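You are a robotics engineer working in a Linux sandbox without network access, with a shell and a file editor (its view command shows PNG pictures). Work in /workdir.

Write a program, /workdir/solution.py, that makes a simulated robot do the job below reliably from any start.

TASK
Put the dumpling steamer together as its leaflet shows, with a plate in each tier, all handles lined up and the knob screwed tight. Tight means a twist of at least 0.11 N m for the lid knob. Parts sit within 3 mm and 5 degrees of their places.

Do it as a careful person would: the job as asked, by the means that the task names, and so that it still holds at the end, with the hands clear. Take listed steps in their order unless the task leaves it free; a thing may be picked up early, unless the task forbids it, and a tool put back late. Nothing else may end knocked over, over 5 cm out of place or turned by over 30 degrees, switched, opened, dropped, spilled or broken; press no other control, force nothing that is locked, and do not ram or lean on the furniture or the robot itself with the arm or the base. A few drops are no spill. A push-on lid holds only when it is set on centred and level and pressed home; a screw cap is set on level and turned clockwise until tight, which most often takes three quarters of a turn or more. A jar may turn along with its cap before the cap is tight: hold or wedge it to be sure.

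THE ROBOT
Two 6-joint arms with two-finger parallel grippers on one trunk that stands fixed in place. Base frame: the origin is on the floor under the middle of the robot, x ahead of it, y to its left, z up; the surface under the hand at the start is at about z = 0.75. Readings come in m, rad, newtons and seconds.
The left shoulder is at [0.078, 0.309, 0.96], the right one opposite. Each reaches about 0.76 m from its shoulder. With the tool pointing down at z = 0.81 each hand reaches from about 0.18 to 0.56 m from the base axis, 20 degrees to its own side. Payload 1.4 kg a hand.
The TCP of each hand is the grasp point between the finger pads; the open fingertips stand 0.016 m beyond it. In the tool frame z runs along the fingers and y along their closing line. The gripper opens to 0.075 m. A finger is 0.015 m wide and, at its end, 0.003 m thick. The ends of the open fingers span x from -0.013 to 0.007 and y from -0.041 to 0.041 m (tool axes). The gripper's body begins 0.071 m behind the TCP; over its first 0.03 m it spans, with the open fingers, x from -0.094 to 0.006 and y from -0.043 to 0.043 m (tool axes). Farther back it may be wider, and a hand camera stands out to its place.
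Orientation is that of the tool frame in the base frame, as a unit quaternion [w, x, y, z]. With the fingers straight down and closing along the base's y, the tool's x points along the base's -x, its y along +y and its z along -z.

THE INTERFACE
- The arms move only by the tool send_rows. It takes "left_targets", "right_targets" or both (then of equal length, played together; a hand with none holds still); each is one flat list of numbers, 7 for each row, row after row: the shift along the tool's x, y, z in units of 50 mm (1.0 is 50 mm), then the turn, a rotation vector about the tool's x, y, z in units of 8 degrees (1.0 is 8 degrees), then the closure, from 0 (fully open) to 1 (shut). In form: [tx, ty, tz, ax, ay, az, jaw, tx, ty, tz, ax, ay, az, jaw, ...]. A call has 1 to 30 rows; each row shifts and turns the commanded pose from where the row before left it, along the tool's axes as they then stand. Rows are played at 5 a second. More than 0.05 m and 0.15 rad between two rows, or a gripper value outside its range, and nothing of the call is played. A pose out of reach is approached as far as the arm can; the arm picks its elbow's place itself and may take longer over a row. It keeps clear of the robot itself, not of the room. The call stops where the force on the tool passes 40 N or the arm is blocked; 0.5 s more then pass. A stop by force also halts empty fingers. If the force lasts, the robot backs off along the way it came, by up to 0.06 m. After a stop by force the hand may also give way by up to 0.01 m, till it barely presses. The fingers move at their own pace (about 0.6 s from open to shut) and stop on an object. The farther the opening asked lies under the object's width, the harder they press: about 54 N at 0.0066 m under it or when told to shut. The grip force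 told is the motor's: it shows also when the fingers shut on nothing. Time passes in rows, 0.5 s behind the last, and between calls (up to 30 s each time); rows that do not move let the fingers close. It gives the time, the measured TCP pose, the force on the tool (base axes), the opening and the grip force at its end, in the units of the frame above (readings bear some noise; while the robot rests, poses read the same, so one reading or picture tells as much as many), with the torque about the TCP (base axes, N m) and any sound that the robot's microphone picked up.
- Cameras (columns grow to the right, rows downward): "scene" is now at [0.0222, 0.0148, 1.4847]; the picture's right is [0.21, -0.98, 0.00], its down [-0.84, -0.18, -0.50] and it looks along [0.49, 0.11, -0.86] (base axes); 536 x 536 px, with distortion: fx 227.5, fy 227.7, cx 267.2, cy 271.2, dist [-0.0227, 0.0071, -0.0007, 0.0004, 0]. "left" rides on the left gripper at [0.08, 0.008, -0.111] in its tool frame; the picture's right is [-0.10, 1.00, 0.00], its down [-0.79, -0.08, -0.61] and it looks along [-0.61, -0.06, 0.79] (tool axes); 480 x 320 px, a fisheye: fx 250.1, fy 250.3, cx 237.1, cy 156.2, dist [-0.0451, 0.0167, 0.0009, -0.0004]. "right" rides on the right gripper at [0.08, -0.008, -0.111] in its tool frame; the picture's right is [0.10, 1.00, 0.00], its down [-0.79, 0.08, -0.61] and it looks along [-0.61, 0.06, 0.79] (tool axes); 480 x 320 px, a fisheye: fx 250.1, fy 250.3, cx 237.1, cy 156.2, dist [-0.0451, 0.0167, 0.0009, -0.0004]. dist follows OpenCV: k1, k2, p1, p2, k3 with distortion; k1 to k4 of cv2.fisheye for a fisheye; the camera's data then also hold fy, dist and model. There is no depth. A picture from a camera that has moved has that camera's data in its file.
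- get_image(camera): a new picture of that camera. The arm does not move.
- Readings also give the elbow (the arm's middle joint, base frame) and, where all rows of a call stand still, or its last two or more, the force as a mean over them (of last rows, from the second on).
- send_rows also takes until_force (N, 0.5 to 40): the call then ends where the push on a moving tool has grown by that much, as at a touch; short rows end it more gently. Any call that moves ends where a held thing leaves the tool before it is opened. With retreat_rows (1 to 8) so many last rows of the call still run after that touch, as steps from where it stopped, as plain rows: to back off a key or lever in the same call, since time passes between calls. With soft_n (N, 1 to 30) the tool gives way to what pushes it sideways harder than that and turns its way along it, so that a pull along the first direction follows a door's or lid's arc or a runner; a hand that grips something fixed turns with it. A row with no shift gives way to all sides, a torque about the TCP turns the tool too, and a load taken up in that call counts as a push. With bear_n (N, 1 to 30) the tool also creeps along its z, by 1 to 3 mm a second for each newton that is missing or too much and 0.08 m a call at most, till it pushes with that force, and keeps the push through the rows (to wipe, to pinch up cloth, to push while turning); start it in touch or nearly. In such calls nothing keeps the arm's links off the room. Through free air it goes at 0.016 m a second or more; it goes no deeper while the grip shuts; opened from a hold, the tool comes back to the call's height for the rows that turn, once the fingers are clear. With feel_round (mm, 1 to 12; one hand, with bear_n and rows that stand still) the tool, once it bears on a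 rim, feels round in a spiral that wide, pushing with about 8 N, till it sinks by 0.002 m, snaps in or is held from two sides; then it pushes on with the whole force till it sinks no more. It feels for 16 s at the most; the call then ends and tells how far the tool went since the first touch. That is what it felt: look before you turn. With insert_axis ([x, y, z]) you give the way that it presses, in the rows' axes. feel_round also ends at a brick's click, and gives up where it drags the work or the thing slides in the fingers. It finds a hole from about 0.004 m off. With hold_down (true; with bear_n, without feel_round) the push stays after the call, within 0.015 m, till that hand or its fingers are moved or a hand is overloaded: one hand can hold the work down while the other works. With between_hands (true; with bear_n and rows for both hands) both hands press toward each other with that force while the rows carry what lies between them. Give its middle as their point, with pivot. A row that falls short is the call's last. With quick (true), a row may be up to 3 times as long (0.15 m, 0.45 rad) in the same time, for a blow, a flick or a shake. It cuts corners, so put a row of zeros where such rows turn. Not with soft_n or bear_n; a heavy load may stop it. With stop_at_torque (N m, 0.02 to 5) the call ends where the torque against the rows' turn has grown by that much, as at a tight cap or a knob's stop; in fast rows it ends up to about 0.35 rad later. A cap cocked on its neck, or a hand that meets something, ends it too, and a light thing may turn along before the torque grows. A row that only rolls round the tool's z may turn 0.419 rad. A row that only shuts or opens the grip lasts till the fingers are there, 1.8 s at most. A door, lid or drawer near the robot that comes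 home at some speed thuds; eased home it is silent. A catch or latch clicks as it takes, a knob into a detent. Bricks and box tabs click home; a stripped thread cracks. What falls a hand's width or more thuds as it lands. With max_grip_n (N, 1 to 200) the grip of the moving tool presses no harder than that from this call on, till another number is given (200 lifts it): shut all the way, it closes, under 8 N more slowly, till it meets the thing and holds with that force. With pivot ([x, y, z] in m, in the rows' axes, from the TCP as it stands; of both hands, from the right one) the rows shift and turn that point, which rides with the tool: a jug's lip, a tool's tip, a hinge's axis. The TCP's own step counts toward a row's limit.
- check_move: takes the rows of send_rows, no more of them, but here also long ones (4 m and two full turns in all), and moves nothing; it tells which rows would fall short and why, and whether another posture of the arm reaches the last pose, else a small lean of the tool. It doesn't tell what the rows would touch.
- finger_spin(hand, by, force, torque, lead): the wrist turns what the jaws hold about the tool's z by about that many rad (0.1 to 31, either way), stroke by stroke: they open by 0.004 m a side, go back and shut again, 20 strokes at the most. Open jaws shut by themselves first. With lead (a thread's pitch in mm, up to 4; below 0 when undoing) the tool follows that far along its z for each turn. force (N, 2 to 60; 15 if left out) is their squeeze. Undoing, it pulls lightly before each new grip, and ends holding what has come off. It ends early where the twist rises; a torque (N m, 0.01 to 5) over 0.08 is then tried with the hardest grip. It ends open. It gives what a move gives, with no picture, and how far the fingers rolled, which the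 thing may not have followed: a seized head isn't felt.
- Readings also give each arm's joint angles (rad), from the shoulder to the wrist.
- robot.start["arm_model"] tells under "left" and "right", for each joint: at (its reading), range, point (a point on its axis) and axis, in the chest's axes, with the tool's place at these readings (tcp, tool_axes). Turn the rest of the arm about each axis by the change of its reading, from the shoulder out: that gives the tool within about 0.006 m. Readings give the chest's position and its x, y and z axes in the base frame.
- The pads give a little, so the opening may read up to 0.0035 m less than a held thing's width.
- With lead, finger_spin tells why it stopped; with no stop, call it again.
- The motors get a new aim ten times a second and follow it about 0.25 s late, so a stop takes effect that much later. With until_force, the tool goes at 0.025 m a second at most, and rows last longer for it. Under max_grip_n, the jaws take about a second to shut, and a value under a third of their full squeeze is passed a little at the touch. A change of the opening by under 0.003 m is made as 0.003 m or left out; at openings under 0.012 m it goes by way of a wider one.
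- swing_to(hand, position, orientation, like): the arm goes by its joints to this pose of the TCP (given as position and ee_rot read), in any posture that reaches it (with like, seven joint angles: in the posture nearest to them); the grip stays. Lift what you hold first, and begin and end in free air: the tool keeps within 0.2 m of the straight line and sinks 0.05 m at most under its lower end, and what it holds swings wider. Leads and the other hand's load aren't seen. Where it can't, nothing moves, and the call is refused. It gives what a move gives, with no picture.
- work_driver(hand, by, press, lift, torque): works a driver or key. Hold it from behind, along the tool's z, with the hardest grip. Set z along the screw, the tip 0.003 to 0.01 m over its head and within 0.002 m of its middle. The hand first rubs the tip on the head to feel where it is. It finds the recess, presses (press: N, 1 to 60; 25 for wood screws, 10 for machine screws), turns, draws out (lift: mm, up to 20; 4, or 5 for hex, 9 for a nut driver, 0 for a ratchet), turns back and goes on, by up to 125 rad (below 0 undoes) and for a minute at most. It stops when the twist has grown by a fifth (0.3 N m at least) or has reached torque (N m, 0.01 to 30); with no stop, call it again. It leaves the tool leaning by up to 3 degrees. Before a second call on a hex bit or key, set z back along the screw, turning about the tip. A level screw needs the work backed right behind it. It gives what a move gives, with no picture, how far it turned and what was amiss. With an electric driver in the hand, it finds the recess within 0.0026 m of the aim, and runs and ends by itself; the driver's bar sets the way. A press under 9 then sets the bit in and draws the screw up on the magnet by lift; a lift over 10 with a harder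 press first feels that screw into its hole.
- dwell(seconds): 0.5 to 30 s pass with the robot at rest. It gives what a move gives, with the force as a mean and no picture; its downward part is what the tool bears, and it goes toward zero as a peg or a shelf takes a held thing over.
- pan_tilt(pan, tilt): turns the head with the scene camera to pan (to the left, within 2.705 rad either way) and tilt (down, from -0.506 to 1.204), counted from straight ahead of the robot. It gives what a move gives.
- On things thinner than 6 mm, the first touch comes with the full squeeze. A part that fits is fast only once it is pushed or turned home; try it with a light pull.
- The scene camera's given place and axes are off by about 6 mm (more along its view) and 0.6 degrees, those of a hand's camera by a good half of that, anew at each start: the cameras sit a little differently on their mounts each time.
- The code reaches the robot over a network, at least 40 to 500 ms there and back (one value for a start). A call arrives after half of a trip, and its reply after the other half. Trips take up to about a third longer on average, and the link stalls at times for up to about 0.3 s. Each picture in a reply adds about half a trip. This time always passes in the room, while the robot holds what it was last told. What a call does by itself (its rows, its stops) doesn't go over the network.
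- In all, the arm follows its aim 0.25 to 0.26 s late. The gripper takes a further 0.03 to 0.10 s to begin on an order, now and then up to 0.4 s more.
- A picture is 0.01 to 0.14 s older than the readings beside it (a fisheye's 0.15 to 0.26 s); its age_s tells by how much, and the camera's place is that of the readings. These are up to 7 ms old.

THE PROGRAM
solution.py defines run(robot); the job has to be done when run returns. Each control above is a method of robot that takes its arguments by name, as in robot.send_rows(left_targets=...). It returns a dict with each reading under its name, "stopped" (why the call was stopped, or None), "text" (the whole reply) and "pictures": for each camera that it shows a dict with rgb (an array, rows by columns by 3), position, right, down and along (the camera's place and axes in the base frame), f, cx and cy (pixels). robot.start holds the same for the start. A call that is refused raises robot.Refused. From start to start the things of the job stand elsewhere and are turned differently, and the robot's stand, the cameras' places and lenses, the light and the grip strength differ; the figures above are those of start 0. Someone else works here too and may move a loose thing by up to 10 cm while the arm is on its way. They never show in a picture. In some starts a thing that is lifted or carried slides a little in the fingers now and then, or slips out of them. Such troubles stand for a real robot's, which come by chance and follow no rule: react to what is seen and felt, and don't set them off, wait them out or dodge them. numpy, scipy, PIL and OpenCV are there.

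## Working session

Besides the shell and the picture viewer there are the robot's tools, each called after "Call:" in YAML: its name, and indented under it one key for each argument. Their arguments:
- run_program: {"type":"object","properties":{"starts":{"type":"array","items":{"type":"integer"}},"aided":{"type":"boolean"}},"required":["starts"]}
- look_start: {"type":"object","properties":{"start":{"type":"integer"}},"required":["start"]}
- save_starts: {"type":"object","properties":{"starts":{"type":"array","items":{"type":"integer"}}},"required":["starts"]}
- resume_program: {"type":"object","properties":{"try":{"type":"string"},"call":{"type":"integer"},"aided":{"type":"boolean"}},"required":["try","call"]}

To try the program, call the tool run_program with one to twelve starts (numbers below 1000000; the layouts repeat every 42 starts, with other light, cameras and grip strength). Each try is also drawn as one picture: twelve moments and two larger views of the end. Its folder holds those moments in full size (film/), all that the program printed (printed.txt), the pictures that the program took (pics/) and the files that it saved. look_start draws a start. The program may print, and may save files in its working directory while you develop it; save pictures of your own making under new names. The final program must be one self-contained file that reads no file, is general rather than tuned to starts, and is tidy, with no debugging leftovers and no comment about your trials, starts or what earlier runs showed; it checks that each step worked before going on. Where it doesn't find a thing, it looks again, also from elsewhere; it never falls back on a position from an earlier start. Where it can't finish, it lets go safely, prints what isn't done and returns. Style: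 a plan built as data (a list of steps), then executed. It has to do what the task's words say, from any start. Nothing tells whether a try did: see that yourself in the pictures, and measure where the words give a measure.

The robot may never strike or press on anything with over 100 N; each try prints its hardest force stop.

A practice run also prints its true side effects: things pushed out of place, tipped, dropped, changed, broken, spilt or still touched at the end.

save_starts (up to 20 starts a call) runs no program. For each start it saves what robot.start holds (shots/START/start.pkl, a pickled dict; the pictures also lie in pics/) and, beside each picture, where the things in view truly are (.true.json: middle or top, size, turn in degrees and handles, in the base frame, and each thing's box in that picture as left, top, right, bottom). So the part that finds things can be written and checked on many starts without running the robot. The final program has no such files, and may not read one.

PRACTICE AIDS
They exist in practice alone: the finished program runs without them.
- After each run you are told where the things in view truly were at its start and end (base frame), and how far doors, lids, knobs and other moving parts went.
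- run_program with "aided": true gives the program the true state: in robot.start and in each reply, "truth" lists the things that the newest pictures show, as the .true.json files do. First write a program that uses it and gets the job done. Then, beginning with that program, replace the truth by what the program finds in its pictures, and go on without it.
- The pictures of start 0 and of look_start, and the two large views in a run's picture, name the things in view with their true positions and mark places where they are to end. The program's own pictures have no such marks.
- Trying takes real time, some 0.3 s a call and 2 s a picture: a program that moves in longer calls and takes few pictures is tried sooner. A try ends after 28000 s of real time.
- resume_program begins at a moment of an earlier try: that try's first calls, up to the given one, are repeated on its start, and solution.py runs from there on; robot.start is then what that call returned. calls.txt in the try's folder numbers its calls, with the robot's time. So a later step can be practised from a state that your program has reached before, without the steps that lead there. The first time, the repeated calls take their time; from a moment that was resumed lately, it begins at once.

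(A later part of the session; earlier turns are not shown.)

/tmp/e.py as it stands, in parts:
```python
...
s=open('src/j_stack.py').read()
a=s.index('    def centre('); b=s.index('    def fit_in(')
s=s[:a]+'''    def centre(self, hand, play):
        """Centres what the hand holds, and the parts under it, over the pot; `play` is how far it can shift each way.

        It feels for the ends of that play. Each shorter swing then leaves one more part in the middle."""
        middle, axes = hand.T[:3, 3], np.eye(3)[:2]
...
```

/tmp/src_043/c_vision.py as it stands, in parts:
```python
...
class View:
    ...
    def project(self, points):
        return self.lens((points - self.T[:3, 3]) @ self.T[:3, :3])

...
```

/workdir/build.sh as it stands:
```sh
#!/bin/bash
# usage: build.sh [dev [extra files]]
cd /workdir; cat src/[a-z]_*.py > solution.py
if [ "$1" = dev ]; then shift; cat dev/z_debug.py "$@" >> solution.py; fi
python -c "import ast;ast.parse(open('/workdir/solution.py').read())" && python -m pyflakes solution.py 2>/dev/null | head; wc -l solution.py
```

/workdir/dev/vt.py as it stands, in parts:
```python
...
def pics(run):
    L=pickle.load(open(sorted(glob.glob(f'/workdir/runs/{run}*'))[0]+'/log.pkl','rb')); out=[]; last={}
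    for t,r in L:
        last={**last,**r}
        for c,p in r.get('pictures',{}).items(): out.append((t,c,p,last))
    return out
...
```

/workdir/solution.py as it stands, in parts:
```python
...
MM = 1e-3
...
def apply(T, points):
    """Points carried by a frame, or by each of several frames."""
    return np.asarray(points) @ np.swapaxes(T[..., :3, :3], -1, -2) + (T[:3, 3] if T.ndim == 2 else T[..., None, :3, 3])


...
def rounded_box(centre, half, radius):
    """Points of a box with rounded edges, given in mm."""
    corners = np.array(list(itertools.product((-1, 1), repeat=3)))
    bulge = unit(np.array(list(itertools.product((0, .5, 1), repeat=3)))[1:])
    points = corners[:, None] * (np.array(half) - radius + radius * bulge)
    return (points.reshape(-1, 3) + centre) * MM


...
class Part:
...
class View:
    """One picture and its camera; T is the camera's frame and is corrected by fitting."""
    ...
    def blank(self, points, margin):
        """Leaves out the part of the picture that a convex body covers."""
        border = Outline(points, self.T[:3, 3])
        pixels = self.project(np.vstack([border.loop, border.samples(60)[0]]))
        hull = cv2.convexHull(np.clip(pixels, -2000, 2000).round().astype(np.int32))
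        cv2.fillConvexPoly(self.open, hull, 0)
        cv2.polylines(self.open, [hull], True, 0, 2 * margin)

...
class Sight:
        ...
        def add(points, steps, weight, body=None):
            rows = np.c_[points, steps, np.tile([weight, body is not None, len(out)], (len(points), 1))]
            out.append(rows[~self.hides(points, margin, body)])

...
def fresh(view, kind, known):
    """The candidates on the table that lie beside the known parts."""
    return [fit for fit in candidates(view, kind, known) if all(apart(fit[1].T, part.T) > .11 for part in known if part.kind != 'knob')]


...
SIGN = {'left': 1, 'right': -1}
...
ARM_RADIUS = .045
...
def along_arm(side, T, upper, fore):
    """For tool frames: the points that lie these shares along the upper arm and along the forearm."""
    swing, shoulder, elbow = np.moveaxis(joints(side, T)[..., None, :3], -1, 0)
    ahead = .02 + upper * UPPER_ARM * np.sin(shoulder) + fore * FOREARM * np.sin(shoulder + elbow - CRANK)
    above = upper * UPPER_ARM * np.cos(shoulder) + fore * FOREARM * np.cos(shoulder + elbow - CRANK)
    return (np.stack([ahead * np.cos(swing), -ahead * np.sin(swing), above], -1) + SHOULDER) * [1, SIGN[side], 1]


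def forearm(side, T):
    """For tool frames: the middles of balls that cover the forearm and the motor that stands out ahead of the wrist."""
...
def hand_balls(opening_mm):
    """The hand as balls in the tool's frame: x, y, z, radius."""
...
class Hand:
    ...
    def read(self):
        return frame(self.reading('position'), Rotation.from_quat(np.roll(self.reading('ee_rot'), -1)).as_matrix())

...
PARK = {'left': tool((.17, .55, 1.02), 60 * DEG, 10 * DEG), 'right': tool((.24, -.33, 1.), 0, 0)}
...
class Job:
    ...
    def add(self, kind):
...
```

```bash
cd /workdir; ./build.sh dev >/dev/null; cp solution.py /tmp/dev_sol.py; ./build.sh > /dev/null; cat > dev/s6.py <<'EOF'
import os,glob,pickle,sys; os.chdir('/tmp')
src=''.join(open(f).read() for f in sorted(glob.glob('/workdir/src/[a-z]_*.py'))); exec(src)
np.set_printoptions(precision=2,suppress=True,linewidth=200)
KIND={'steamer pot':'pot','steamer tier':'tier','steamer lid':'lid','perforated plate':'plate','lid knob':'knob'}
def load(p,n=1e9):
    C=[];f=open(p,'rb')
    try:
        while len(C)<n:C.append(pickle.load(f))
    except EOFError: pass
    return C
seen=set();out=[]
for d in sorted(glob.glob('/workdir/runs/0[34]*'))[::-1]:
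    st=d.split('start')[-1]
    if st in seen or not os.path.exists(d+'/surveys.pkl'): continue
    S=load(d+'/surveys.pkl',2)
    if len(S)<2 or S[0]['stack'] or not S[0]['truth']: continue
    seen.add(st); s=S[1]
    pic=[p for n,c,p in load(d+'/pics.pkl',s['pic']) if n==s['pic']][0]
    out.append((st,pic,s['T'],s['truth'],s['stack']))
pickle.dump(out,open('/tmp/scenes.pkl','wb')); print(len(out),sorted(map(int,seen)))
EOF
python dev/s6.py
cat > dev/s7.py <<'EOF'
import os,glob,pickle,sys; os.chdir('/tmp')
src=''.join(open(f).read() for f in sorted(glob.glob('/workdir/src/[a-z]_*.py'))); exec(src)
np.set_printoptions(precision=2,suppress=True,linewidth=200)
KIND={'steamer pot':'pot','steamer tier':'tier','steamer lid':'lid','perforated plate':'plate','lid knob':'knob'}
def one(a):
    st,pic,T,truth,stack=a
    v=View(pic); v.T=T; known=[Part(*x) for x in stack]; s=f'{st:>3}'
    for side in SIGN:
        T=PARK[side]; own=hand_balls(75); arm=np.vstack([forearm(side,T),along_arm(side,T,np.linspace(0,1,5),0)])
        for *m,r in np.vstack([np.c_[apply(T,own[:,:3]),own[:,3]],np.c_[arm,[ARM_RADIUS]*len(arm)]]): v.blank(m+rounded_box(0,1,1)/MM*max(r,.01),2)
    for kind in sys.argv[1].split(','):
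        ts=[t for t in truth if KIND.get(t['name'])==kind]; al=[t for t in truth if t['name'] in KIND]
        fits=fresh(v,kind,known); s+=f' | {kind}'
        for t in ts:
            q=[q for q,p in fits if np.linalg.norm((p.p-t['centre'])[:2])<.025]
            s+=f' {max(q):.2f}' if q and max(q)>.5 else f" [{max(q,default=-1):.2f} {np.array(t['centre'][:2])} {t['tilt']}]"
        for q,p in fits:
            if q>.33 and all(np.linalg.norm((p.p-t['centre'])[:2])>.025 for t in al): s+=f' G{q:.2f}{p.p[:2]}'
    return s
from multiprocessing import Pool
A=pickle.load(open('/tmp/scenes.pkl','rb'))
if len(sys.argv)>2: A=[a for a in A if a[0] in sys.argv[2:]]
with Pool(2) as P: print('\n'.join(P.map(one,A)))
c=np.array([t['centre'] for a in A for t in a[3] if t['name'] in KIND]); print(c.min(0),c.max(0))
EOF
OMP_NUM_THREADS=1 OPENBLAS_NUM_THREADS=1 python dev/s7.py plate,tier,lid
```

```text
36 [0, 1, 2, 3, 4, 5, 6, 7, 8, 9, 10, 11, 12, 13, 14, 15, 16, 17, 18, 19, 22, 24, 25, 26, 27, 28, 29, 30, 31, 32, 33, 35, 36, 37, 38, 39]
 39 | plate 0.54 0.54 0.67 G0.38[0.68 0.32] | tier 0.51 [0.46 [0.43 0.39] 0] [0.48 [0.27 0.58] 0] G0.45[0.42 0.56] | lid 0.66 G0.43[0.46 0.41] G0.35[0.28 0.61]
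 35 | plate 0.62 0.53 0.58 G0.34[0.76 0.16] | tier 0.55 [0.45 [0.48 0.34] 0] 0.62 G0.42[0.46 0.51] | lid 0.71 G0.55[0.33 0.56]
 33 | plate 0.58 0.59 [0.35 [ 0.23 -0.35] 6] G0.39[0.7  0.27] G0.33[0.72 0.11] | tier 0.53 [0.46 [0.43 0.34] 0] 0.59 G0.41[0.42 0.51] | lid 0.70 G0.49[0.28 0.56]
 30 | plate 0.61 0.59 0.66 G0.36[0.73 0.35] | tier 0.60 [0.50 [0.48 0.39] 0] 0.64 G0.39[0.46 0.55] | lid 0.74 G0.44[0.33 0.61] G0.44[0.51 0.41]
 28 | plate 0.55 0.59 0.69 G0.39[0.75 0.32] | tier 0.52 [0.49 [0.48 0.34] 0] 0.56 G0.39[0.49 0.56] | lid 0.69 G0.50[0.34 0.65] G0.47[0.33 0.36] G0.43[0.51 0.36]
 27 | plate 0.62 0.53 0.51 | tier [0.46 [0.24 0.34] 0] [0.47 [0.44 0.34] 0] 0.58 G0.39[0.41 0.55] | lid 0.72 G0.43[0.46 0.36] G0.37[0.25 0.6 ]
 26 | plate 0.52 0.60 0.60 G0.38[0.39 0.63] | tier 0.52 [0.44 [0.54 0.39] 0] 0.55 G0.43[0.51 0.56] | lid 0.67 G0.52[0.39 0.61] G0.39[0.57 0.42] G0.38[0.39 0.41]
 25 | plate 0.69 0.59 0.62 G0.36[0.75 0.29] G0.36[0.57 0.34] | tier 0.56 0.52 0.53 | lid 0.56 G0.45[0.33 0.36] G0.41[0.35 0.65]
 19 | plate 0.57 0.54 0.62 G0.34[0.4  0.62] | tier 0.59 [0.46 [0.54 0.39] 0] 0.71 G0.42[0.52 0.56] | lid 0.73 G0.47[0.39 0.61] G0.41[0.39 0.41] G0.40[0.57 0.41]
 17 | plate 0.59 0.58 0.56 G0.36[0.78 0.28] | tier 0.51 [0.49 [0.54 0.34] 0] 0.56 | lid 0.54 G0.55[0.39 0.56] G0.45[0.57 0.36] G0.43[0.39 0.36]
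 14 | plate 0.61 [0.50 [ 0.55 -0.1 ] 0] 0.69 G0.33[0.33 0.65] | tier 0.52 [0.42 [0.48 0.34] 0] 0.64 | lid 0.67 G0.46[0.34 0.36] G0.46[0.32 0.63] G0.40[0.52 0.36]
  8 | plate 0.57 0.60 0.58 | tier [0.50 [0.32 0.34] 0] [0.48 [0.48 0.34] 0] 0.60 G0.40[0.46 0.51] | lid 0.70 G0.52[0.33 0.56] G0.40[0.51 0.36]
  5 | plate 0.59 0.60 0.61 | tier 0.55 [0.48 [0.57 0.36] 0] 0.62 G0.37[0.53 0.53] | lid 0.71 G0.54[0.41 0.57] G0.45[0.43 0.37] G0.40[0.61 0.39]
  4 | plate 0.53 0.58 0.68 G0.39[0.36 0.55] G0.34[0.78 0.33] | tier 0.58 [0.43 [0.48 0.34] 0] 0.68 G0.35[0.47 0.51] | lid 0.68 G0.55[0.36 0.53] G0.53[0.34 0.36] G0.34[0.52 0.36]
 13 | plate 0.56 0.58 0.68 G0.40[0.74 0.31] | tier 0.53 [0.48 [0.43 0.34] 0] 0.56 G0.37[0.25 0.5 ] | lid 0.68 G0.48[0.28 0.57] G0.40[0.28 0.36] G0.38[0.46 0.36]
 12 | plate 0.70 0.59 0.68 G0.37[0.7  0.32] G0.34[0.69 0.16] G0.34[0.69 0.2 ] | tier 0.53 0.52 0.63 G0.33[0.45 0.58] | lid 0.63 G0.47[0.46 0.36] G0.43[0.28 0.36] G0.41[0.29 0.63]
 11 | plate 0.57 0.57 0.70 | tier 0.61 [0.48 [0.61 0.43] 0] 0.64 | lid 0.64 G0.53[0.39 0.61] G0.45[0.39 0.41]
 10 | plate 0.54 [0.49 [ 0.5  -0.06] 0] 0.67 G0.37[0.74 0.3 ] | tier [0.46 [0.34 0.34] 0] [0.43 [0.51 0.34] 0] 0.56 G0.38[0.5  0.51] | lid 0.62 G0.55[0.39 0.53] G0.42[0.37 0.36] G0.36[0.55 0.36]
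  0 | plate 0.64 0.57 0.67 G0.37[0.77 0.34] | tier 0.52 [0.48 [0.52 0.4 ] 0] 0.55 G0.43[0.48 0.56] | lid 0.68 G0.53[0.35 0.61] G0.50[0.55 0.42] G0.44[0.37 0.41] G0.39[0.33 0.56]
 37 | plate 0.66 0.59 0.67 G0.33[0.49 0.53] | tier 0.54 [0.47 [0.52 0.36] 0] 0.57 | lid 0.62 G0.52[0.35 0.56] G0.47[0.37 0.36] G0.46[0.55 0.38]
 31 | plate 0.54 0.53 0.64 G0.40[0.39 0.63] | tier 0.54 [0.45 [0.54 0.39] 0] 0.55 | lid 0.57 G0.53[0.39 0.62] G0.47[0.39 0.42] G0.42[0.57 0.42]
  3 | plate 0.62 0.51 0.55 | tier [0.49 [0.36 0.39] 0] [0.46 [0.54 0.39] 0] 0.64 G0.42[0.51 0.56] | lid 0.69 G0.53[0.39 0.61] G0.40[0.57 0.42] G0.37[0.39 0.41]
  2 | plate 0.60 0.56 0.67 G0.37[0.72 0.25] | tier 0.56 [0.44 [0.48 0.29] 0] 0.63 G0.39[0.46 0.46] | lid 0.73 G0.54[0.33 0.5 ] G0.43[0.34 0.3 ] G0.39[0.52 0.3 ]
  1 | plate 0.59 0.52 0.64 | tier [0.49 [0.36 0.29] 0] [0.45 [0.54 0.29] 0] 0.61 G0.39[0.51 0.46] | lid 0.64 G0.57[0.39 0.5 ] G0.41[0.56 0.3 ] G0.34[0.36 0.46]
 38 | plate 0.56 0.61 0.67 G0.36[0.76 0.31] | tier 0.56 [0.48 [0.54 0.39] 0] 0.57 G0.39[0.51 0.56] | lid 0.69 G0.51[0.39 0.61] G0.44[0.57 0.41] G0.44[0.39 0.41]
 32 | plate [0.49 [ 0.28 -0.1 ] 0] 0.61 0.64 G0.34[0.77 0.32] | tier 0.51 0.50 [0.49 [0.29 0.59] 0] G0.33[0.5  0.57] | lid 0.63 G0.44[0.33 0.36] G0.43[0.31 0.63] G0.42[0.51 0.36]
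 29 | plate 0.62 0.56 0.63 G0.34[0.44 0.58] | tier 0.50 [0.47 [0.58 0.34] 0] 0.53 G0.37[0.56 0.51] | lid 0.66 G0.50[0.44 0.56] G0.39[0.44 0.36] G0.37[0.62 0.36]
 22 | plate 0.58 0.65 0.60 | tier 0.50 [0.49 [0.61 0.3 ] 0] 0.55 | lid 0.62 G0.49[0.47 0.53] G0.41[0.65 0.32] G0.38[0.47 0.33]
  7 | plate 0.60 0.50 0.61 | tier [0.49 [0.36 0.34] 0] [0.46 [0.54 0.34] 0] [0.43 [0.36 0.53] 0] | lid [0.43 [0.6 0.6] 5] G0.46[0.57 0.36] G0.45[0.39 0.36] G0.42[0.39 0.56]
 36 | plate 0.55 0.54 0.61 | tier 0.53 [0.47 [0.58 0.39] 0] 0.55 G0.38[0.56 0.55] | lid 0.63 G0.51[0.44 0.61] G0.47[0.44 0.41] G0.44[0.62 0.41]
 18 | plate [0.46 [ 0.28 -0.05] 0] 0.55 0.61 | tier [0.50 [0.32 0.39] 0] [0.47 [0.48 0.39] 0] 0.53 | lid 0.58 G0.47[0.52 0.42] G0.45[0.33 0.62] G0.41[0.34 0.42]
 24 | plate 0.61 [0.48 [0.64 0.06] 5] 0.58 | tier 0.54 [0.48 [0.54 0.39] 0] 0.59 | lid 0.63 G0.50[0.39 0.42] G0.49[0.57 0.42] G0.46[0.38 0.71]
 16 | plate 0.60 [0.49 [ 0.61 -0.03] 7] 0.54 | tier 0.51 [0.44 [0.54 0.39] 0] 0.65 G0.42[0.51 0.56] | lid 0.69 G0.54[0.39 0.61] G0.44[0.39 0.41] G0.37[0.57 0.41]
 15 | plate 0.57 0.59 0.66 | tier 0.54 [0.48 [0.58 0.39] 0] 0.56 | lid 0.65 G0.49[0.44 0.62] G0.42[0.44 0.42] G0.41[0.63 0.42]
  9 | plate 0.51 0.59 0.67 | tier 0.54 [0.44 [0.56 0.4 ] 0] 0.65 G0.39[0.54 0.56] | lid 0.68 G0.52[0.42 0.62] G0.49[0.41 0.42] G0.36[0.59 0.42]
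  6 | plate 0.60 0.53 0.67 | tier 0.52 [0.47 [0.61 0.36] 0] 0.54 G0.40[0.59 0.53] | lid 0.58 G0.51[0.47 0.59] G0.43[0.65 0.38] G0.42[0.47 0.39]
[ 0.23 -0.38  0.76] [0.68 0.67 0.79]
```

```bash
cd /workdir; cat src/e_arm.py; cat runs/043_start33/printed.txt | head -20
```

```text
# ---------------------------------------------------------------- reach and room of an arm

SIGN = {'left': 1, 'right': -1}
JOINT_LOW = np.array([-2.58, -1.535, .035, -1.535, .035, -2.059])
JOINT_HIGH = np.array([3.02, 2.059, 3.054, 1.535, 3.106, 2.059])
SHOULDER = np.array([.06, .3, .96])
UPPER_ARM, FOREARM, CRANK = .264, np.hypot(.245, .06), np.arctan2(.06, .245)
ARM_RADIUS = .045
DOWN = np.diag([-1., 1., -1.])
TRUNK = np.array([.165, .44, .865])    # the arms keep out of what lies behind, within and below this corner


class Room:
    """What limits the arms sideways: a wall on the table's right, and low things beyond its left edge."""
    wall = -.44    # until it is measured
    table_width, beyond_height = 1.2, .08

    @classmethod
    def distance(cls, points):
        y, z = points[..., 1] - cls.wall, points[..., 2] - TABLE
        return np.minimum(y, np.maximum(cls.table_width - y, z - cls.beyond_height))


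def tool(p, yaw, tilt):
    """A tool frame whose fingers point down, leaning by `tilt` toward the heading `yaw`, and close level."""
    return frame(p, rot(UP * yaw) @ rot([0, -tilt, 0]) @ DOWN)


def joints(side, T):
    """The six joint angles for tool frames; out of reach, the elbow's angle falls below its range."""
    sign, R = SIGN[side], T[..., :3, :3]
    wrist = T[..., :3, 3] + R @ WRIST - SHOULDER * [1, sign, 1]
    swing = np.arctan2(wrist[..., 1], wrist[..., 0])
    out = np.stack([np.cos(swing), np.sin(swing), 0 * swing], -1)
    axes = np.stack([out, np.cross(UP, out), 0 * out + UP], -2) @ R @ DOWN
    pitch = np.arctan2(axes[..., 0, 2], axes[..., 2, 2])
    ahead = np.hypot(wrist[..., 0], wrist[..., 1]) - .02 + .074 * np.sin(pitch)
    above = wrist[..., 2] + .074 * np.cos(pitch)
    stretch = (ahead ** 2 + above ** 2 - UPPER_ARM ** 2 - FOREARM ** 2) / (2 * UPPER_ARM * FOREARM)
    bend = np.arccos(np.clip(stretch, -1, 1))
    shoulder = np.arctan2(ahead, above) - np.arctan2(FOREARM * np.sin(bend), UPPER_ARM + FOREARM * np.cos(bend))
    elbow = bend + CRANK + 2 * np.minimum(1 - stretch, 0)
    return np.stack([-sign * swing, shoulder, elbow, pitch - shoulder - elbow + np.pi,
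                     np.pi / 2 - sign * np.arcsin(np.clip(axes[..., 1, 2], -1, 1)),
                     sign * np.arctan2(axes[..., 1, 0], axes[..., 1, 1])], -1)


def tool_at(side, q):
    """The tool frame for six joint angles."""
    sign = SIGN[side]
    T = level(SHOULDER * [1, sign, 1], -sign * q[0])
    for offset, turn in (((.02, 0, 0), (0, q[1], 0)), (UP * UPPER_ARM, (0, q[2] - CRANK, 0)),
                         (UP * FOREARM, (0, q[3] + CRANK - np.pi, 0)), (UP * -.074, (sign * (q[4] - np.pi / 2), 0, 0))):
        T = T @ frame(offset, rot(turn))
    return T @ frame(R=rot(UP * sign * q[5]) @ DOWN) @ frame(-WRIST)


def joint_room(side, T):
    """For tool frames: the least room (rad) that any joint has left; a nearly straight elbow counts double."""
    q = joints(side, T)
    return np.minimum(np.minimum(q - JOINT_LOW, JOINT_HIGH - q).min(-1), (q[..., 2] - CRANK - .3) / 2)


def along_arm(side, T, upper, fore):
    """For tool frames: the points that lie these shares along the upper arm and along the forearm."""
    swing, shoulder, elbow = np.moveaxis(joints(side, T)[..., None, :3], -1, 0)
    ahead = .02 + upper * UPPER_ARM * np.sin(shoulder) + fore * FOREARM * np.sin(shoulder + elbow - CRANK)
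    above = upper * UPPER_ARM * np.cos(shoulder) + fore * FOREARM * np.cos(shoulder + elbow - CRANK)
    return (np.stack([ahead * np.cos(swing), -ahead * np.sin(swing), above], -1) + SHOULDER) * [1, SIGN[side], 1]


def forearm(side, T):
    """For tool frames: the middles of balls that cover the forearm and the motor that stands out ahead of the wrist."""
    points, wrist = along_arm(side, T, 1, np.linspace(0, 1, 5)), apply(T, WRIST[None])
    link = points[..., -1:, :] - wrist
    across = np.cross(UP, (points[..., -1:, :] - SHOULDER * [1, SIGN[side], 1]))
    ahead = unit(np.cross(across, link))
    return np.concatenate([points, wrist + .065 * ahead, wrist + .045 * ahead + .6 * link], -2)


def from_body(side, frames, points):
    """How far points, a set for each tool frame, stay from the robot's trunk, column, shoulder and upper arm."""
    box = np.moveaxis(points * [1, SIGN[side], 1] - TRUNK, -1, 0)
    shoulder, elbow = np.split(along_arm(side, frames, np.array([0, 1]), 0), 2, 1)
    share = np.clip(((points - shoulder) * (elbow - shoulder)).sum(-1, keepdims=True) / UPPER_ARM ** 2, 0, 1)
    return np.min([np.linalg.norm(np.maximum(box, 0), axis=0) + np.minimum(box.max(0), 0),
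                   np.linalg.norm(points[..., :2], axis=-1) - .02,
                   np.linalg.norm(points - SHOULDER * [1, SIGN[side], 1] + UP * .02, axis=-1) - .07,
                   np.linalg.norm(points - shoulder - share * (elbow - shoulder), axis=-1) - ARM_RADIUS], 0)


@lru_cache
def hand_balls(opening_mm):
    """The hand as balls in the tool's frame: x, y, z, radius."""
    sections = np.array(FINGER)[::-1]
    balls = [(x, 0 + y, -86, 20) for x in (-78, -44, -10) for y in (-28, 28)]
    balls += [(-44, 0, -125, 38), (-44, 0, -166, 42), (80, 0, -111, 24), (92, 0, -127, 20), (40, 0, -115, 14)]
    for z in (16.5, 12, 7, 2, -4, -10, -17, -24, -35, -47, -59, -71):
        x0, x1, thick = (np.interp(z, sections[:, 0], sections[:, i]) for i in (1, 2, 3))
        balls += [(x, side * (opening_mm / 2 + y), z, 0)
                  for side in (1, -1) for x in np.linspace(x0, x1, 3) for y in (0, thick)]
    return np.array(balls) * MM


def clearance(side, frames, opening, parts, load=None, floor=TABLE + BOARD, balls=None):
    """For each tool frame: how far hand, forearm and load stay from the parts, the room, the robot and given balls."""
    own = hand_balls(round(opening / MM))
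    if load is not None:
        own = np.vstack([own, np.c_[load, np.zeros(len(load))]])
    points = np.concatenate([apply(frames, own[:, :3]), forearm(side, frames)], 1)
    radii = np.r_[own[:, 3], [ARM_RADIUS] * (points.shape[1] - len(own))]
    room = np.minimum(points[..., 2] - floor, Room.distance(points)) - radii
    room[:, :len(own)] = np.minimum(room[:, :len(own)], from_body(side, frames, points[:, :len(own)]) - own[:, 3])
    bulky = radii + .025 * (radii > .03)    # wrist and forearm give the parts a wider berth
    for part in parts:
        near = np.linalg.norm(points - part.p - UP * .03, axis=-1) - bulky < .14
        if near.any():
            distance = part.shape.distance(apply(inverse(part.T), points[near])) - np.broadcast_to(bulky, near.shape)[near]
            room[near] = np.minimum(room[near], distance)
    if balls is not None:
        room = np.minimum(room, (np.linalg.norm(points[:, :, None] - balls[:, :3], axis=-1) - balls[:, 3]).min(-1) - radii)
    return room.min(1)


def sweep(way, step=.012, turn=5 * DEG):
    """Frames close together along a way of frames."""
    out = [way[0][None]]
    for A, B in zip(way, way[1:]):
        n = int(np.max(np.divide(gap(A, B), (step, turn)))) + 1
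        out.append(between(A, B, np.arange(1, n + 1) / n))
    return np.concatenate(out)


def route(side, start, goal, room_at, wanted=.02):
    """The shortest of many tried ways from start to goal that is in reach and keeps clear, or None."""
    ends = np.array([start, goal])
    reach, (room_start, room_goal) = min(.04, joint_room(side, ends).min() - .02), room_at(ends)
    random = np.random.default_rng(0)
    tries = [(np.array([0, 0, up]), np.array([0, 0, up + rise]), 0, 1)
             for rise in [(start - goal)[2, 3]] for up in max(0, -rise) + np.arange(0, .16, .02)]
    for size in np.linspace(.02, .2, 250):
        a, b = random.normal(0, size / 2, (2, 3)) + UP * size / 2
        tries.append((a, b, *np.sort(random.choice([0, 0, .3, .7, 1, 1], 2))))
    ways = []
    for a, b, *shares in tries:
        vias = between(start, goal, shares)
        vias[:, :3, 3] = start[:3, 3] + a, goal[:3, 3] + b
        way = np.array([start, *vias, goal])
        ways.append((np.linalg.norm(np.diff(way[:, :3, 3], axis=0), axis=1).sum() + vias[:, 2, 3].max(), way))
    for way in [ends] + [way for _, way in sorted(ways, key=lambda way: way[0])]:
        if joint_room(side, way).min() < reach:
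            continue
        frames = sweep(way)
        if joint_room(side, frames).min() < reach:
            continue
        from_start, from_goal = (np.linalg.norm(frames[:, :3, 3] - T[:3, 3], axis=1) for T in ends)
        least = np.minimum(wanted, np.minimum(room_start + from_start / 4, room_goal + from_goal / 4) - 2 * MM)
        if all((room_at(frames[k::4]) >= least[k::4]).all() for k in range(min(4, len(frames)))):
            return list(way[1:])
    return None
plate in the third tier: the left camera does not find the plate where it is expected
plate in the third tier: the left camera does not find the plate where it is expected
lid: the left hand stopped in row 3 (left hand): the held thing left the tool; the commanded pose is now the measured one
lid: the left camera does not find the plate where it is expected
lid: the left camera does not find the plate where it is expected
lid: the left camera does not find the plate where it is expected
lid: the left camera does not find the plate where it is expected
Not done: lid; line up its handles; knob on the stud; screw the knob tight; straighten the stack; hands clear
time 896.5 calls 444 pics 111 cpu 130
```

```bash
cd /workdir; cat > /tmp/t5.py <<'EOF'
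import os,glob,pickle,sys; os.chdir('/tmp')
src=''.join(open(f).read() for f in sorted(glob.glob('/workdir/src/[a-z]_*.py'))); exec(src)
A=pickle.load(open('/tmp/scenes.pkl','rb')); ims=[]
for st,pic,T,truth,stack in A:
    if st not in('33','7'): continue
    v=View(pic); v.T=T; im=cv2.resize(v.rgb[...,::-1],None,fx=1.5,fy=1.5)
    for x,z,c in((.165,.865,(0,0,255)),(.15,.85,(0,255,0))):
        P=np.vstack([np.linspace([x,-.44,z],[x,.44,z],40),np.linspace([x,.44,z],[0,.44,z],10),np.linspace([x,-.44,z],[0,-.44,z],10)])
        for q in v.project(P): cv2.circle(im,tuple((q*1.5).round().astype(int)),1,c,-1)
    ims.append(im[len(im)//3:])
cv2.imwrite('/tmp/c.png',np.hstack(ims)); print(v.rgb.shape)
EOF
python /tmp/t5.py
```

```text
(536, 536, 3)
```

View /tmp/c.png

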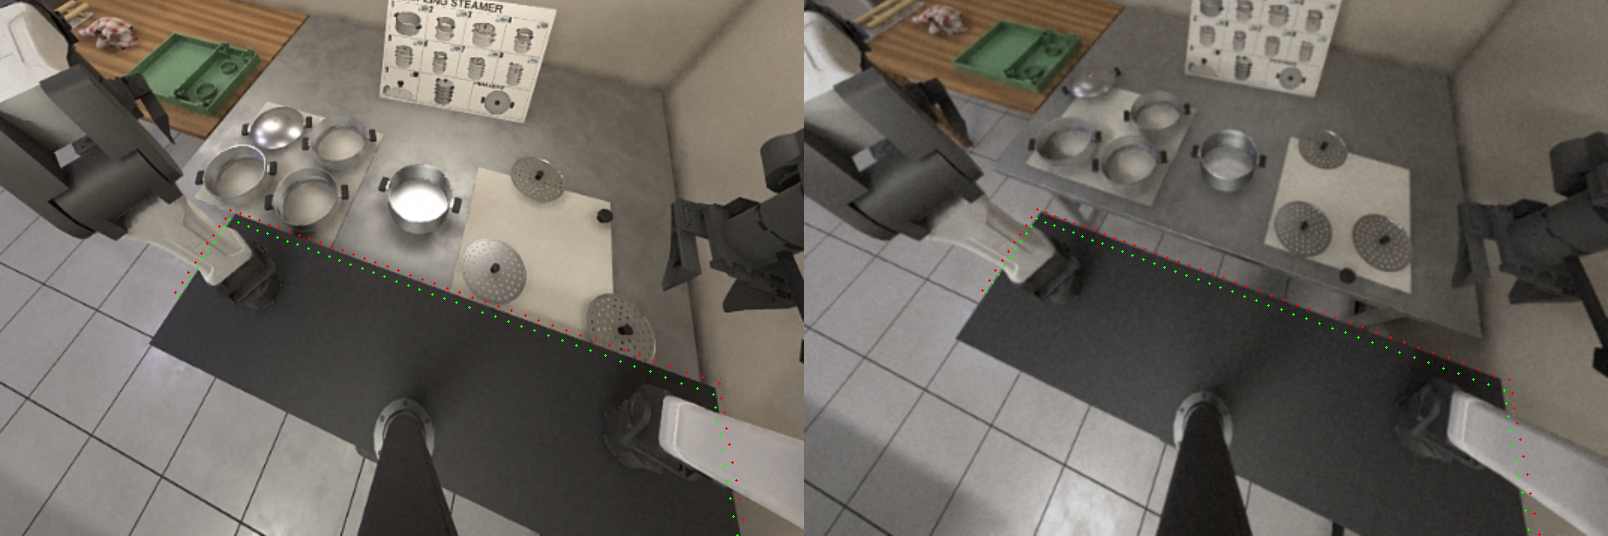

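```bash
cd /workdir; sed -i "s/^    for kind in sys.argv\[1\].split(','):/    v.blank(np.array(list(itertools.product((0,TRUNK[0]),(-TRUNK[1],TRUNK[1]),(TABLE,TRUNK[2])))),1)\n&/" dev/s7.py; OMP_NUM_THREADS=1 OPENBLAS_NUM_THREADS=1 python dev/s7.py plate,tier | cut -c1-170
```

```text
 39 | plate 0.50 0.54 0.67 G0.38[0.68 0.32] | tier 0.51 [0.46 [0.43 0.39] 0] [0.48 [0.27 0.58] 0] G0.45[0.42 0.56]
 35 | plate 0.62 0.53 0.58 G0.34[0.76 0.16] | tier 0.55 [0.45 [0.48 0.34] 0] 0.62 G0.42[0.46 0.51]
 33 | plate 0.53 0.59 [0.46 [ 0.23 -0.35] 6] G0.39[0.7  0.27] G0.33[0.72 0.11] | tier 0.53 [0.46 [0.43 0.34] 0] 0.59 G0.41[0.42 0.51] G0.35[0.25 0.49]
 30 | plate 0.61 0.59 0.66 G0.36[0.73 0.35] | tier 0.60 [0.50 [0.48 0.39] 0] 0.64 G0.39[0.46 0.55]
 28 | plate 0.55 0.59 0.69 G0.39[0.75 0.32] | tier 0.52 [0.49 [0.48 0.34] 0] 0.56 G0.39[0.49 0.56]
 27 | plate 0.58 0.53 0.67 | tier 0.52 [0.47 [0.44 0.34] 0] 0.58 G0.39[0.41 0.55]
 26 | plate 0.52 0.60 0.60 G0.38[0.39 0.63] | tier 0.52 [0.44 [0.54 0.39] 0] 0.55 G0.43[0.51 0.56]
 25 | plate 0.69 0.59 0.62 G0.36[0.75 0.29] G0.36[0.57 0.34] | tier 0.56 0.52 0.53
 19 | plate 0.57 0.54 0.62 G0.34[0.4  0.62] | tier 0.59 [0.46 [0.54 0.39] 0] 0.71 G0.42[0.52 0.56]
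 17 | plate 0.59 0.58 0.56 G0.36[0.78 0.28] | tier 0.51 [0.49 [0.54 0.34] 0] 0.56
 14 | plate 0.61 [0.50 [ 0.55 -0.1 ] 0] 0.68 G0.33[0.33 0.65] | tier 0.52 [0.42 [0.48 0.34] 0] 0.64
  8 | plate 0.57 0.60 0.58 | tier [0.50 [0.32 0.34] 0] [0.48 [0.48 0.34] 0] 0.60 G0.40[0.46 0.51]
  5 | plate 0.59 0.60 0.61 | tier 0.55 [0.48 [0.57 0.36] 0] 0.62 G0.37[0.53 0.53]
  4 | plate 0.53 0.58 0.68 G0.39[0.36 0.55] G0.34[0.78 0.33] | tier 0.58 [0.43 [0.48 0.34] 0] 0.68 G0.35[0.47 0.51]
 13 | plate 0.56 0.58 0.68 G0.40[0.74 0.31] | tier 0.53 [0.48 [0.43 0.34] 0] 0.56 G0.35[0.25 0.5 ]
 12 | plate 0.70 0.59 0.67 G0.37[0.7  0.32] G0.34[0.69 0.16] G0.34[0.69 0.2 ] | tier 0.53 0.52 0.63 G0.33[0.45 0.58]
 11 | plate 0.57 0.57 0.70 | tier 0.61 [0.48 [0.61 0.43] 0] 0.64
 10 | plate 0.52 [0.49 [ 0.5  -0.06] 0] 0.67 G0.37[0.74 0.3 ] | tier [0.46 [0.34 0.34] 0] [0.43 [0.51 0.34] 0] 0.56 G0.38[0.5  0.51]
  0 | plate 0.64 0.57 0.67 G0.37[0.77 0.34] | tier 0.52 [0.48 [0.52 0.4 ] 0] 0.55 G0.43[0.48 0.56]
 37 | plate 0.66 0.59 0.67 G0.33[0.49 0.53] | tier 0.54 [0.47 [0.52 0.36] 0] 0.57
 31 | plate 0.54 0.53 0.64 G0.40[0.39 0.63] | tier 0.54 [0.45 [0.54 0.39] 0] 0.55
  3 | plate 0.62 0.51 0.55 | tier [0.49 [0.36 0.39] 0] [0.46 [0.54 0.39] 0] 0.64 G0.42[0.51 0.56]
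  2 | plate 0.60 0.56 0.67 G0.37[0.72 0.25] | tier 0.56 [0.44 [0.48 0.29] 0] 0.63 G0.39[0.46 0.46]
  1 | plate 0.59 0.52 0.64 | tier [0.49 [0.36 0.29] 0] [0.45 [0.54 0.29] 0] 0.61 G0.39[0.51 0.46]
 38 | plate 0.56 0.61 0.67 G0.36[0.76 0.31] | tier 0.56 [0.48 [0.54 0.39] 0] 0.57 G0.39[0.51 0.56]
 32 | plate [0.49 [ 0.28 -0.1 ] 0] 0.61 0.64 G0.34[0.77 0.32] | tier 0.51 0.50 [0.49 [0.29 0.59] 0] G0.33[0.5  0.57]
 29 | plate 0.62 0.56 0.63 G0.34[0.44 0.58] | tier 0.50 [0.47 [0.58 0.34] 0] 0.53 G0.37[0.56 0.51]
 22 | plate 0.58 0.65 0.60 | tier 0.50 [0.49 [0.61 0.3 ] 0] 0.55
  7 | plate 0.60 0.50 0.61 | tier [0.49 [0.36 0.34] 0] [0.46 [0.54 0.34] 0] [0.43 [0.36 0.53] 0]
 36 | plate 0.55 0.54 0.61 | tier 0.53 [0.47 [0.58 0.39] 0] 0.55 G0.38[0.56 0.55]
 18 | plate [0.46 [ 0.28 -0.05] 0] 0.55 0.61 | tier [0.50 [0.32 0.39] 0] [0.47 [0.48 0.39] 0] 0.53
 24 | plate 0.61 [0.48 [0.64 0.06] 5] 0.58 | tier 0.54 [0.48 [0.54 0.39] 0] 0.59
 16 | plate 0.60 [0.49 [ 0.61 -0.03] 7] 0.54 | tier 0.51 [0.44 [0.54 0.39] 0] 0.65 G0.42[0.51 0.56]
 15 | plate 0.57 0.59 0.66 | tier 0.54 [0.48 [0.58 0.39] 0] 0.56
  9 | plate 0.51 0.59 0.67 | tier 0.54 [0.44 [0.56 0.4 ] 0] 0.65 G0.39[0.54 0.56]
  6 | plate 0.60 0.53 0.67 | tier 0.52 [0.47 [0.61 0.36] 0] 0.54 G0.40[0.59 0.53]
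[ 0.23 -0.38  0.76] [0.68 0.67 0.79]
```

```bash
cd /workdir; cat dev/s2.py dev/e_mis.py; awk '/STEP straighten/{f=1} f' runs/043_start35/trace.txt | grep "pic\|STACK" | head -24 | cut -c1-200
```

```text
import os,sys,glob; os.chdir('/tmp')
exec(open('/workdir/solution.py').read().split('# ======== development hooks')[0])
import pickle
np.set_printoptions(precision=2,suppress=True,linewidth=200,floatmode='fixed')
K={'steamer pot':'pot','steamer tier':'tier','steamer lid':'lid','perforated plate':'plate','lid knob':'knob'}
def load(p):
    out=[];f=open(p,'rb')
    try:
        while 1: out.append(pickle.load(f))
    except EOFError: return out
def pairs(runs):
    for d in sorted(sum([glob.glob(f'/workdir/runs/{r}*') for r in runs],[])):
        pics={i:p for i,c,p in load(d+'/pics.pkl')}
        cs=[c for c in load(d+'/cases.pkl') if c['who']=='look<read_stack<inspect']
        for a,b in zip(cs[::2],cs[1::2]):
            kinds=[k for k,_ in b['parts']]
            if 'lid' not in kinds: continue
            ts=[t for t in b['truth'] if t['name'] in K]; pot=[t for t in ts if 'pot' in t['name']][0]
            on=sorted([t for t in ts if np.linalg.norm((np.array(t['centre'])-pot['centre'])[:2])<.02 and K[t['name']] in('pot','tier','lid')],key=lambda t:t['foot_top_z'][0])
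            if len(on)!=5: continue
            tr=np.array([[*(np.array(t['centre'])-pot['centre'])[:2]*1e3,wrap(t['yaw']-pot['yaw'],180)] for t in on])
            yield d.split('/')[-1],[(pics[c['pic']],c) for c in (a,b)],tr
def build(pc):
    views=[]
    for p,c in pc:
        v=View(p); v.T=c['T2']; v.pivot=c['pivot']; v.sigma=c['vsigma']; v.open=np.unpackbits(c['open']).reshape(v.grey.shape); views.append(v)
    parts=[Part(k,T) for (k,_),T in zip(pc[1][1]['parts'],pc[1][1]['parts2'])]
    return views,parts
if __name__=='__main__' and len(sys.argv)>1 and sys.argv[1]=='make':
    pickle.dump(list(pairs(sys.argv[2:])),open('/tmp/pairs.pkl','wb'))
def _bad(self,hand,goal,angle):
    off=5.5*MM*heading(angle)
    at=lambda up: shifted(goal,off+up*UP)@hand.grip
    self.travel(hand,at(.045)); self.look(hand,self.stack,reach=9*DEG)
    for _ in range(3): hand.reach(at(.018),1*MM); self.look(hand,self.stack)
    hand.move([at(.010)],step=2.5*MM)
    self.release(hand)
def _add(self,kind):
    for angle in np.arange(0,360,60)*DEG:
        try:
            parts=self.find(kind); hand,goal=self.fetch(parts); part=hand.load
            _bad(self,hand,goal,angle)
            part.T=goal
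            def sample_top(): self.look(hand,self.stack+[part],reach=9*DEG)
            try: sample_top()
            except Trouble: pass
            note('SAMPLE',angle/DEG,_rel(part,self.handled[-1]))
            self.stack.append(part); self.loose.remove(part); keep=[p.T for p in self.stack]
            try:
                hand=self.hands['right']; self.park(self.hands['left']); hand.set_jaws(OPEN); top=part
                frames=np.array([tool(top.p+heading(out)*.17+UP*.06,out+np.pi,45*DEG) for out in right_side(self.stack[0])-np.arange(0,31,10)*DEG])
                self.travel(hand,frames[strain(hand.side,frames).argmin()])
                def sample_side(): self.look(hand,self.stack,reach=9*DEG)
                sample_side()
            except Trouble: pass
            self.stack.pop(); self.loose.append(part)
        except Trouble: self.recover()
    raise SystemExit
Job.add=_add
PLAN=[(s[0],_add,*s[2:]) if len(s)>2 else s for s in PLAN]
_r2=_run
def _run(robot):
    try: _r2(robot)
    except SystemExit: pass
1091.3 c614   pic130 look<read_stack<inspect q 0.31 (359+132) moved 2.8 1.8 knob err [ 3.7  0.9 -5.1] yaw 0.0 tilt 0.0/5 [1.9s]
1091.3 c615   pic131 look<read_stack<inspect q 0.36 (314+132) moved 6.5 1.4 knob err [ 3.7  0.9 -5.1] yaw 0.0 tilt 0.0/5 [1.8s]
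1091.3 c615     STACK est t(1.4,3.5;0.4) t(3.0,4.3;-0.6) t(3.1,1.8;-0.2) l(2.2,-0.2;2.5) TRUE t(1,1;0) t(1,3;0) t(-1,-1;1) l(-4,-4;5) k(-4,-6;37) pot [0.429, 0.125] -91.0
1100.7 c617   pic132 look<hold<align q 0.42 (322+149) moved 0.9 2.2 knob err [ 1.4  0.4 -5.1] yaw 0.0 tilt 0.0/5 [1.6s]
1106.1 c620   pic133 look<hold<align q 0.34 (207+110) moved 4.6 1.1 knob err [ 1.4  0.4 -5.1] yaw 0.0 tilt 0.0/5 [0.4s]
1107.7 c622   pic134 look<hold<align q 0.34 (209+110) moved 1.5 0.3 knob err [ 1.4  0.4 -5.1] yaw 0.0 tilt 0.0/5 [0.5s]
1110.3 c625   pic135 look<hold<align q 0.35 (212+112) moved 1.1 0.4 knob err [ 1.4  0.4 -5.1] yaw 0.0 tilt 0.0/5 [0.5s]
1116.0 c629   pic136 look<read_stack<align q 0.44 (305+98) moved 3.5 0.7 knob err [ 1.0 -1.1 -5.1] yaw 0.0 tilt 0.0/5 [0.5s]
1116.0 c630   pic137 look<read_stack<align q 0.38 (188+86) moved 6.3 0.6 knob err [ 1.0 -1.1 -5.1] yaw 0.0 tilt 0.0/5 [0.5s]
1116.0 c630     STACK est t(0.2,0.2;0.9) t(1.4,1.9;-10.0) t(1.2,-1.1;-7.9) l(2.2,-3.5;-3.8) TRUE t(0,-1;-1) t(0,1;-1) t(-2,-3;1) l(-5,-6;4) k(-5,-8;36) pot [0.429, 0.125] -91.0
1121.6 c632   pic138 look<read_stack<align q 0.50 (297+91) moved 2.3 0.7 knob err [ 2.3 -0.2 -5.1] yaw 0.0 tilt 0.0/5 [0.5s]
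1121.6 c633   pic139 look<read_stack<align q 0.41 (204+78) moved 0.9 0.2 knob err [ 2.3 -0.2 -5.1] yaw 0.0 tilt 0.0/5 [0.6s]
1121.6 c633     STACK est t(0.4,-0.5;1.8) t(2.3,1.4;-9.0) t(1.7,-1.9;-6.1) l(3.9,-4.2;-2.9) TRUE t(0,-2;0) t(0,0;0) t(-2,-4;2) l(-4,-7;5) k(-5,-9;37) pot [0.429, 0.125] -91.0
1131.9 c637   pic140 look<read_stack<inspect q 0.44 (356+130) moved 0.7 0.6 knob err [ 4.1 -0.6 -5.1] yaw 0.0 tilt 0.0/5 [2.2s]
1131.9 c638   pic141 look<read_stack<inspect q 0.32 (322+134) moved 3.6 1.2 knob err [ 4.1 -0.6 -5.1] yaw 0.0 tilt 0.0/5 [2.1s]
1131.9 c638     STACK est t(1.3,1.1;0.4) t(3.3,2.5;-7.4) t(4.4,-0.3;-0.7) l(3.2,-1.2;2.6) TRUE t(0,-2;0) t(0,0;0) t(-2,-4;2) l(-4,-7;5) k(-5,-9;37) pot [0.429, 0.125] -91.0
1142.6 c640   pic142 look<hold<align q 0.34 (351+147) moved 1.5 1.6 knob err [ 3.4  2.3 -5.1] yaw 0.0 tilt 0.0/5 [2.0s]
1148.6 c643   pic143 look<hold<align q 0.37 (294+118) moved 2.2 0.4 knob err [ 3.4  2.3 -5.1] yaw 0.0 tilt 0.0/5 [0.5s]
1151.4 c646   pic144 look<hold<align q 0.37 (295+116) moved 0.9 0.3 knob err [ 3.4  2.3 -5.1] yaw 0.0 tilt 0.0/5 [0.5s]
1155.9 c649   pic145 look<read_stack<align q 0.42 (319+107) moved 3.8 1.3 knob err [-0.5  0.8 -5.1] yaw 0.0 tilt 0.0/5 [0.6s]
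1155.9 c650   pic146 look<read_stack<align q 0.41 (291+92) moved 3.4 1.4 knob err [-0.5  0.8 -5.1] yaw 0.0 tilt 0.0/5 [0.6s]
1155.9 c650     STACK est t(0.8,1.1;1.0) t(2.4,1.0;4.3) t(1.8,-1.3;0.7) l(1.4,-2.8;4.2) TRUE t(1,-1;1) t(2,1;1) t(0,-4;2) l(-2,-8;7) k(-3,-10;39) pot [0.428, 0.125] -92.0
1162.0 c652   pic147 look<read_stack<align q 0.43 (324+100) moved 1.8 0.6 knob err [-1.8  1.7 -5.1] yaw 0.0 tilt 0.0/5 [0.6s]
1162.0 c653   pic148 look<read_stack<align q 0.40 (289+102) moved 1.7 1.2 knob err [-1.8  1.7 -5.1] yaw 0.0 tilt 0.0/5 [0.6s]
```

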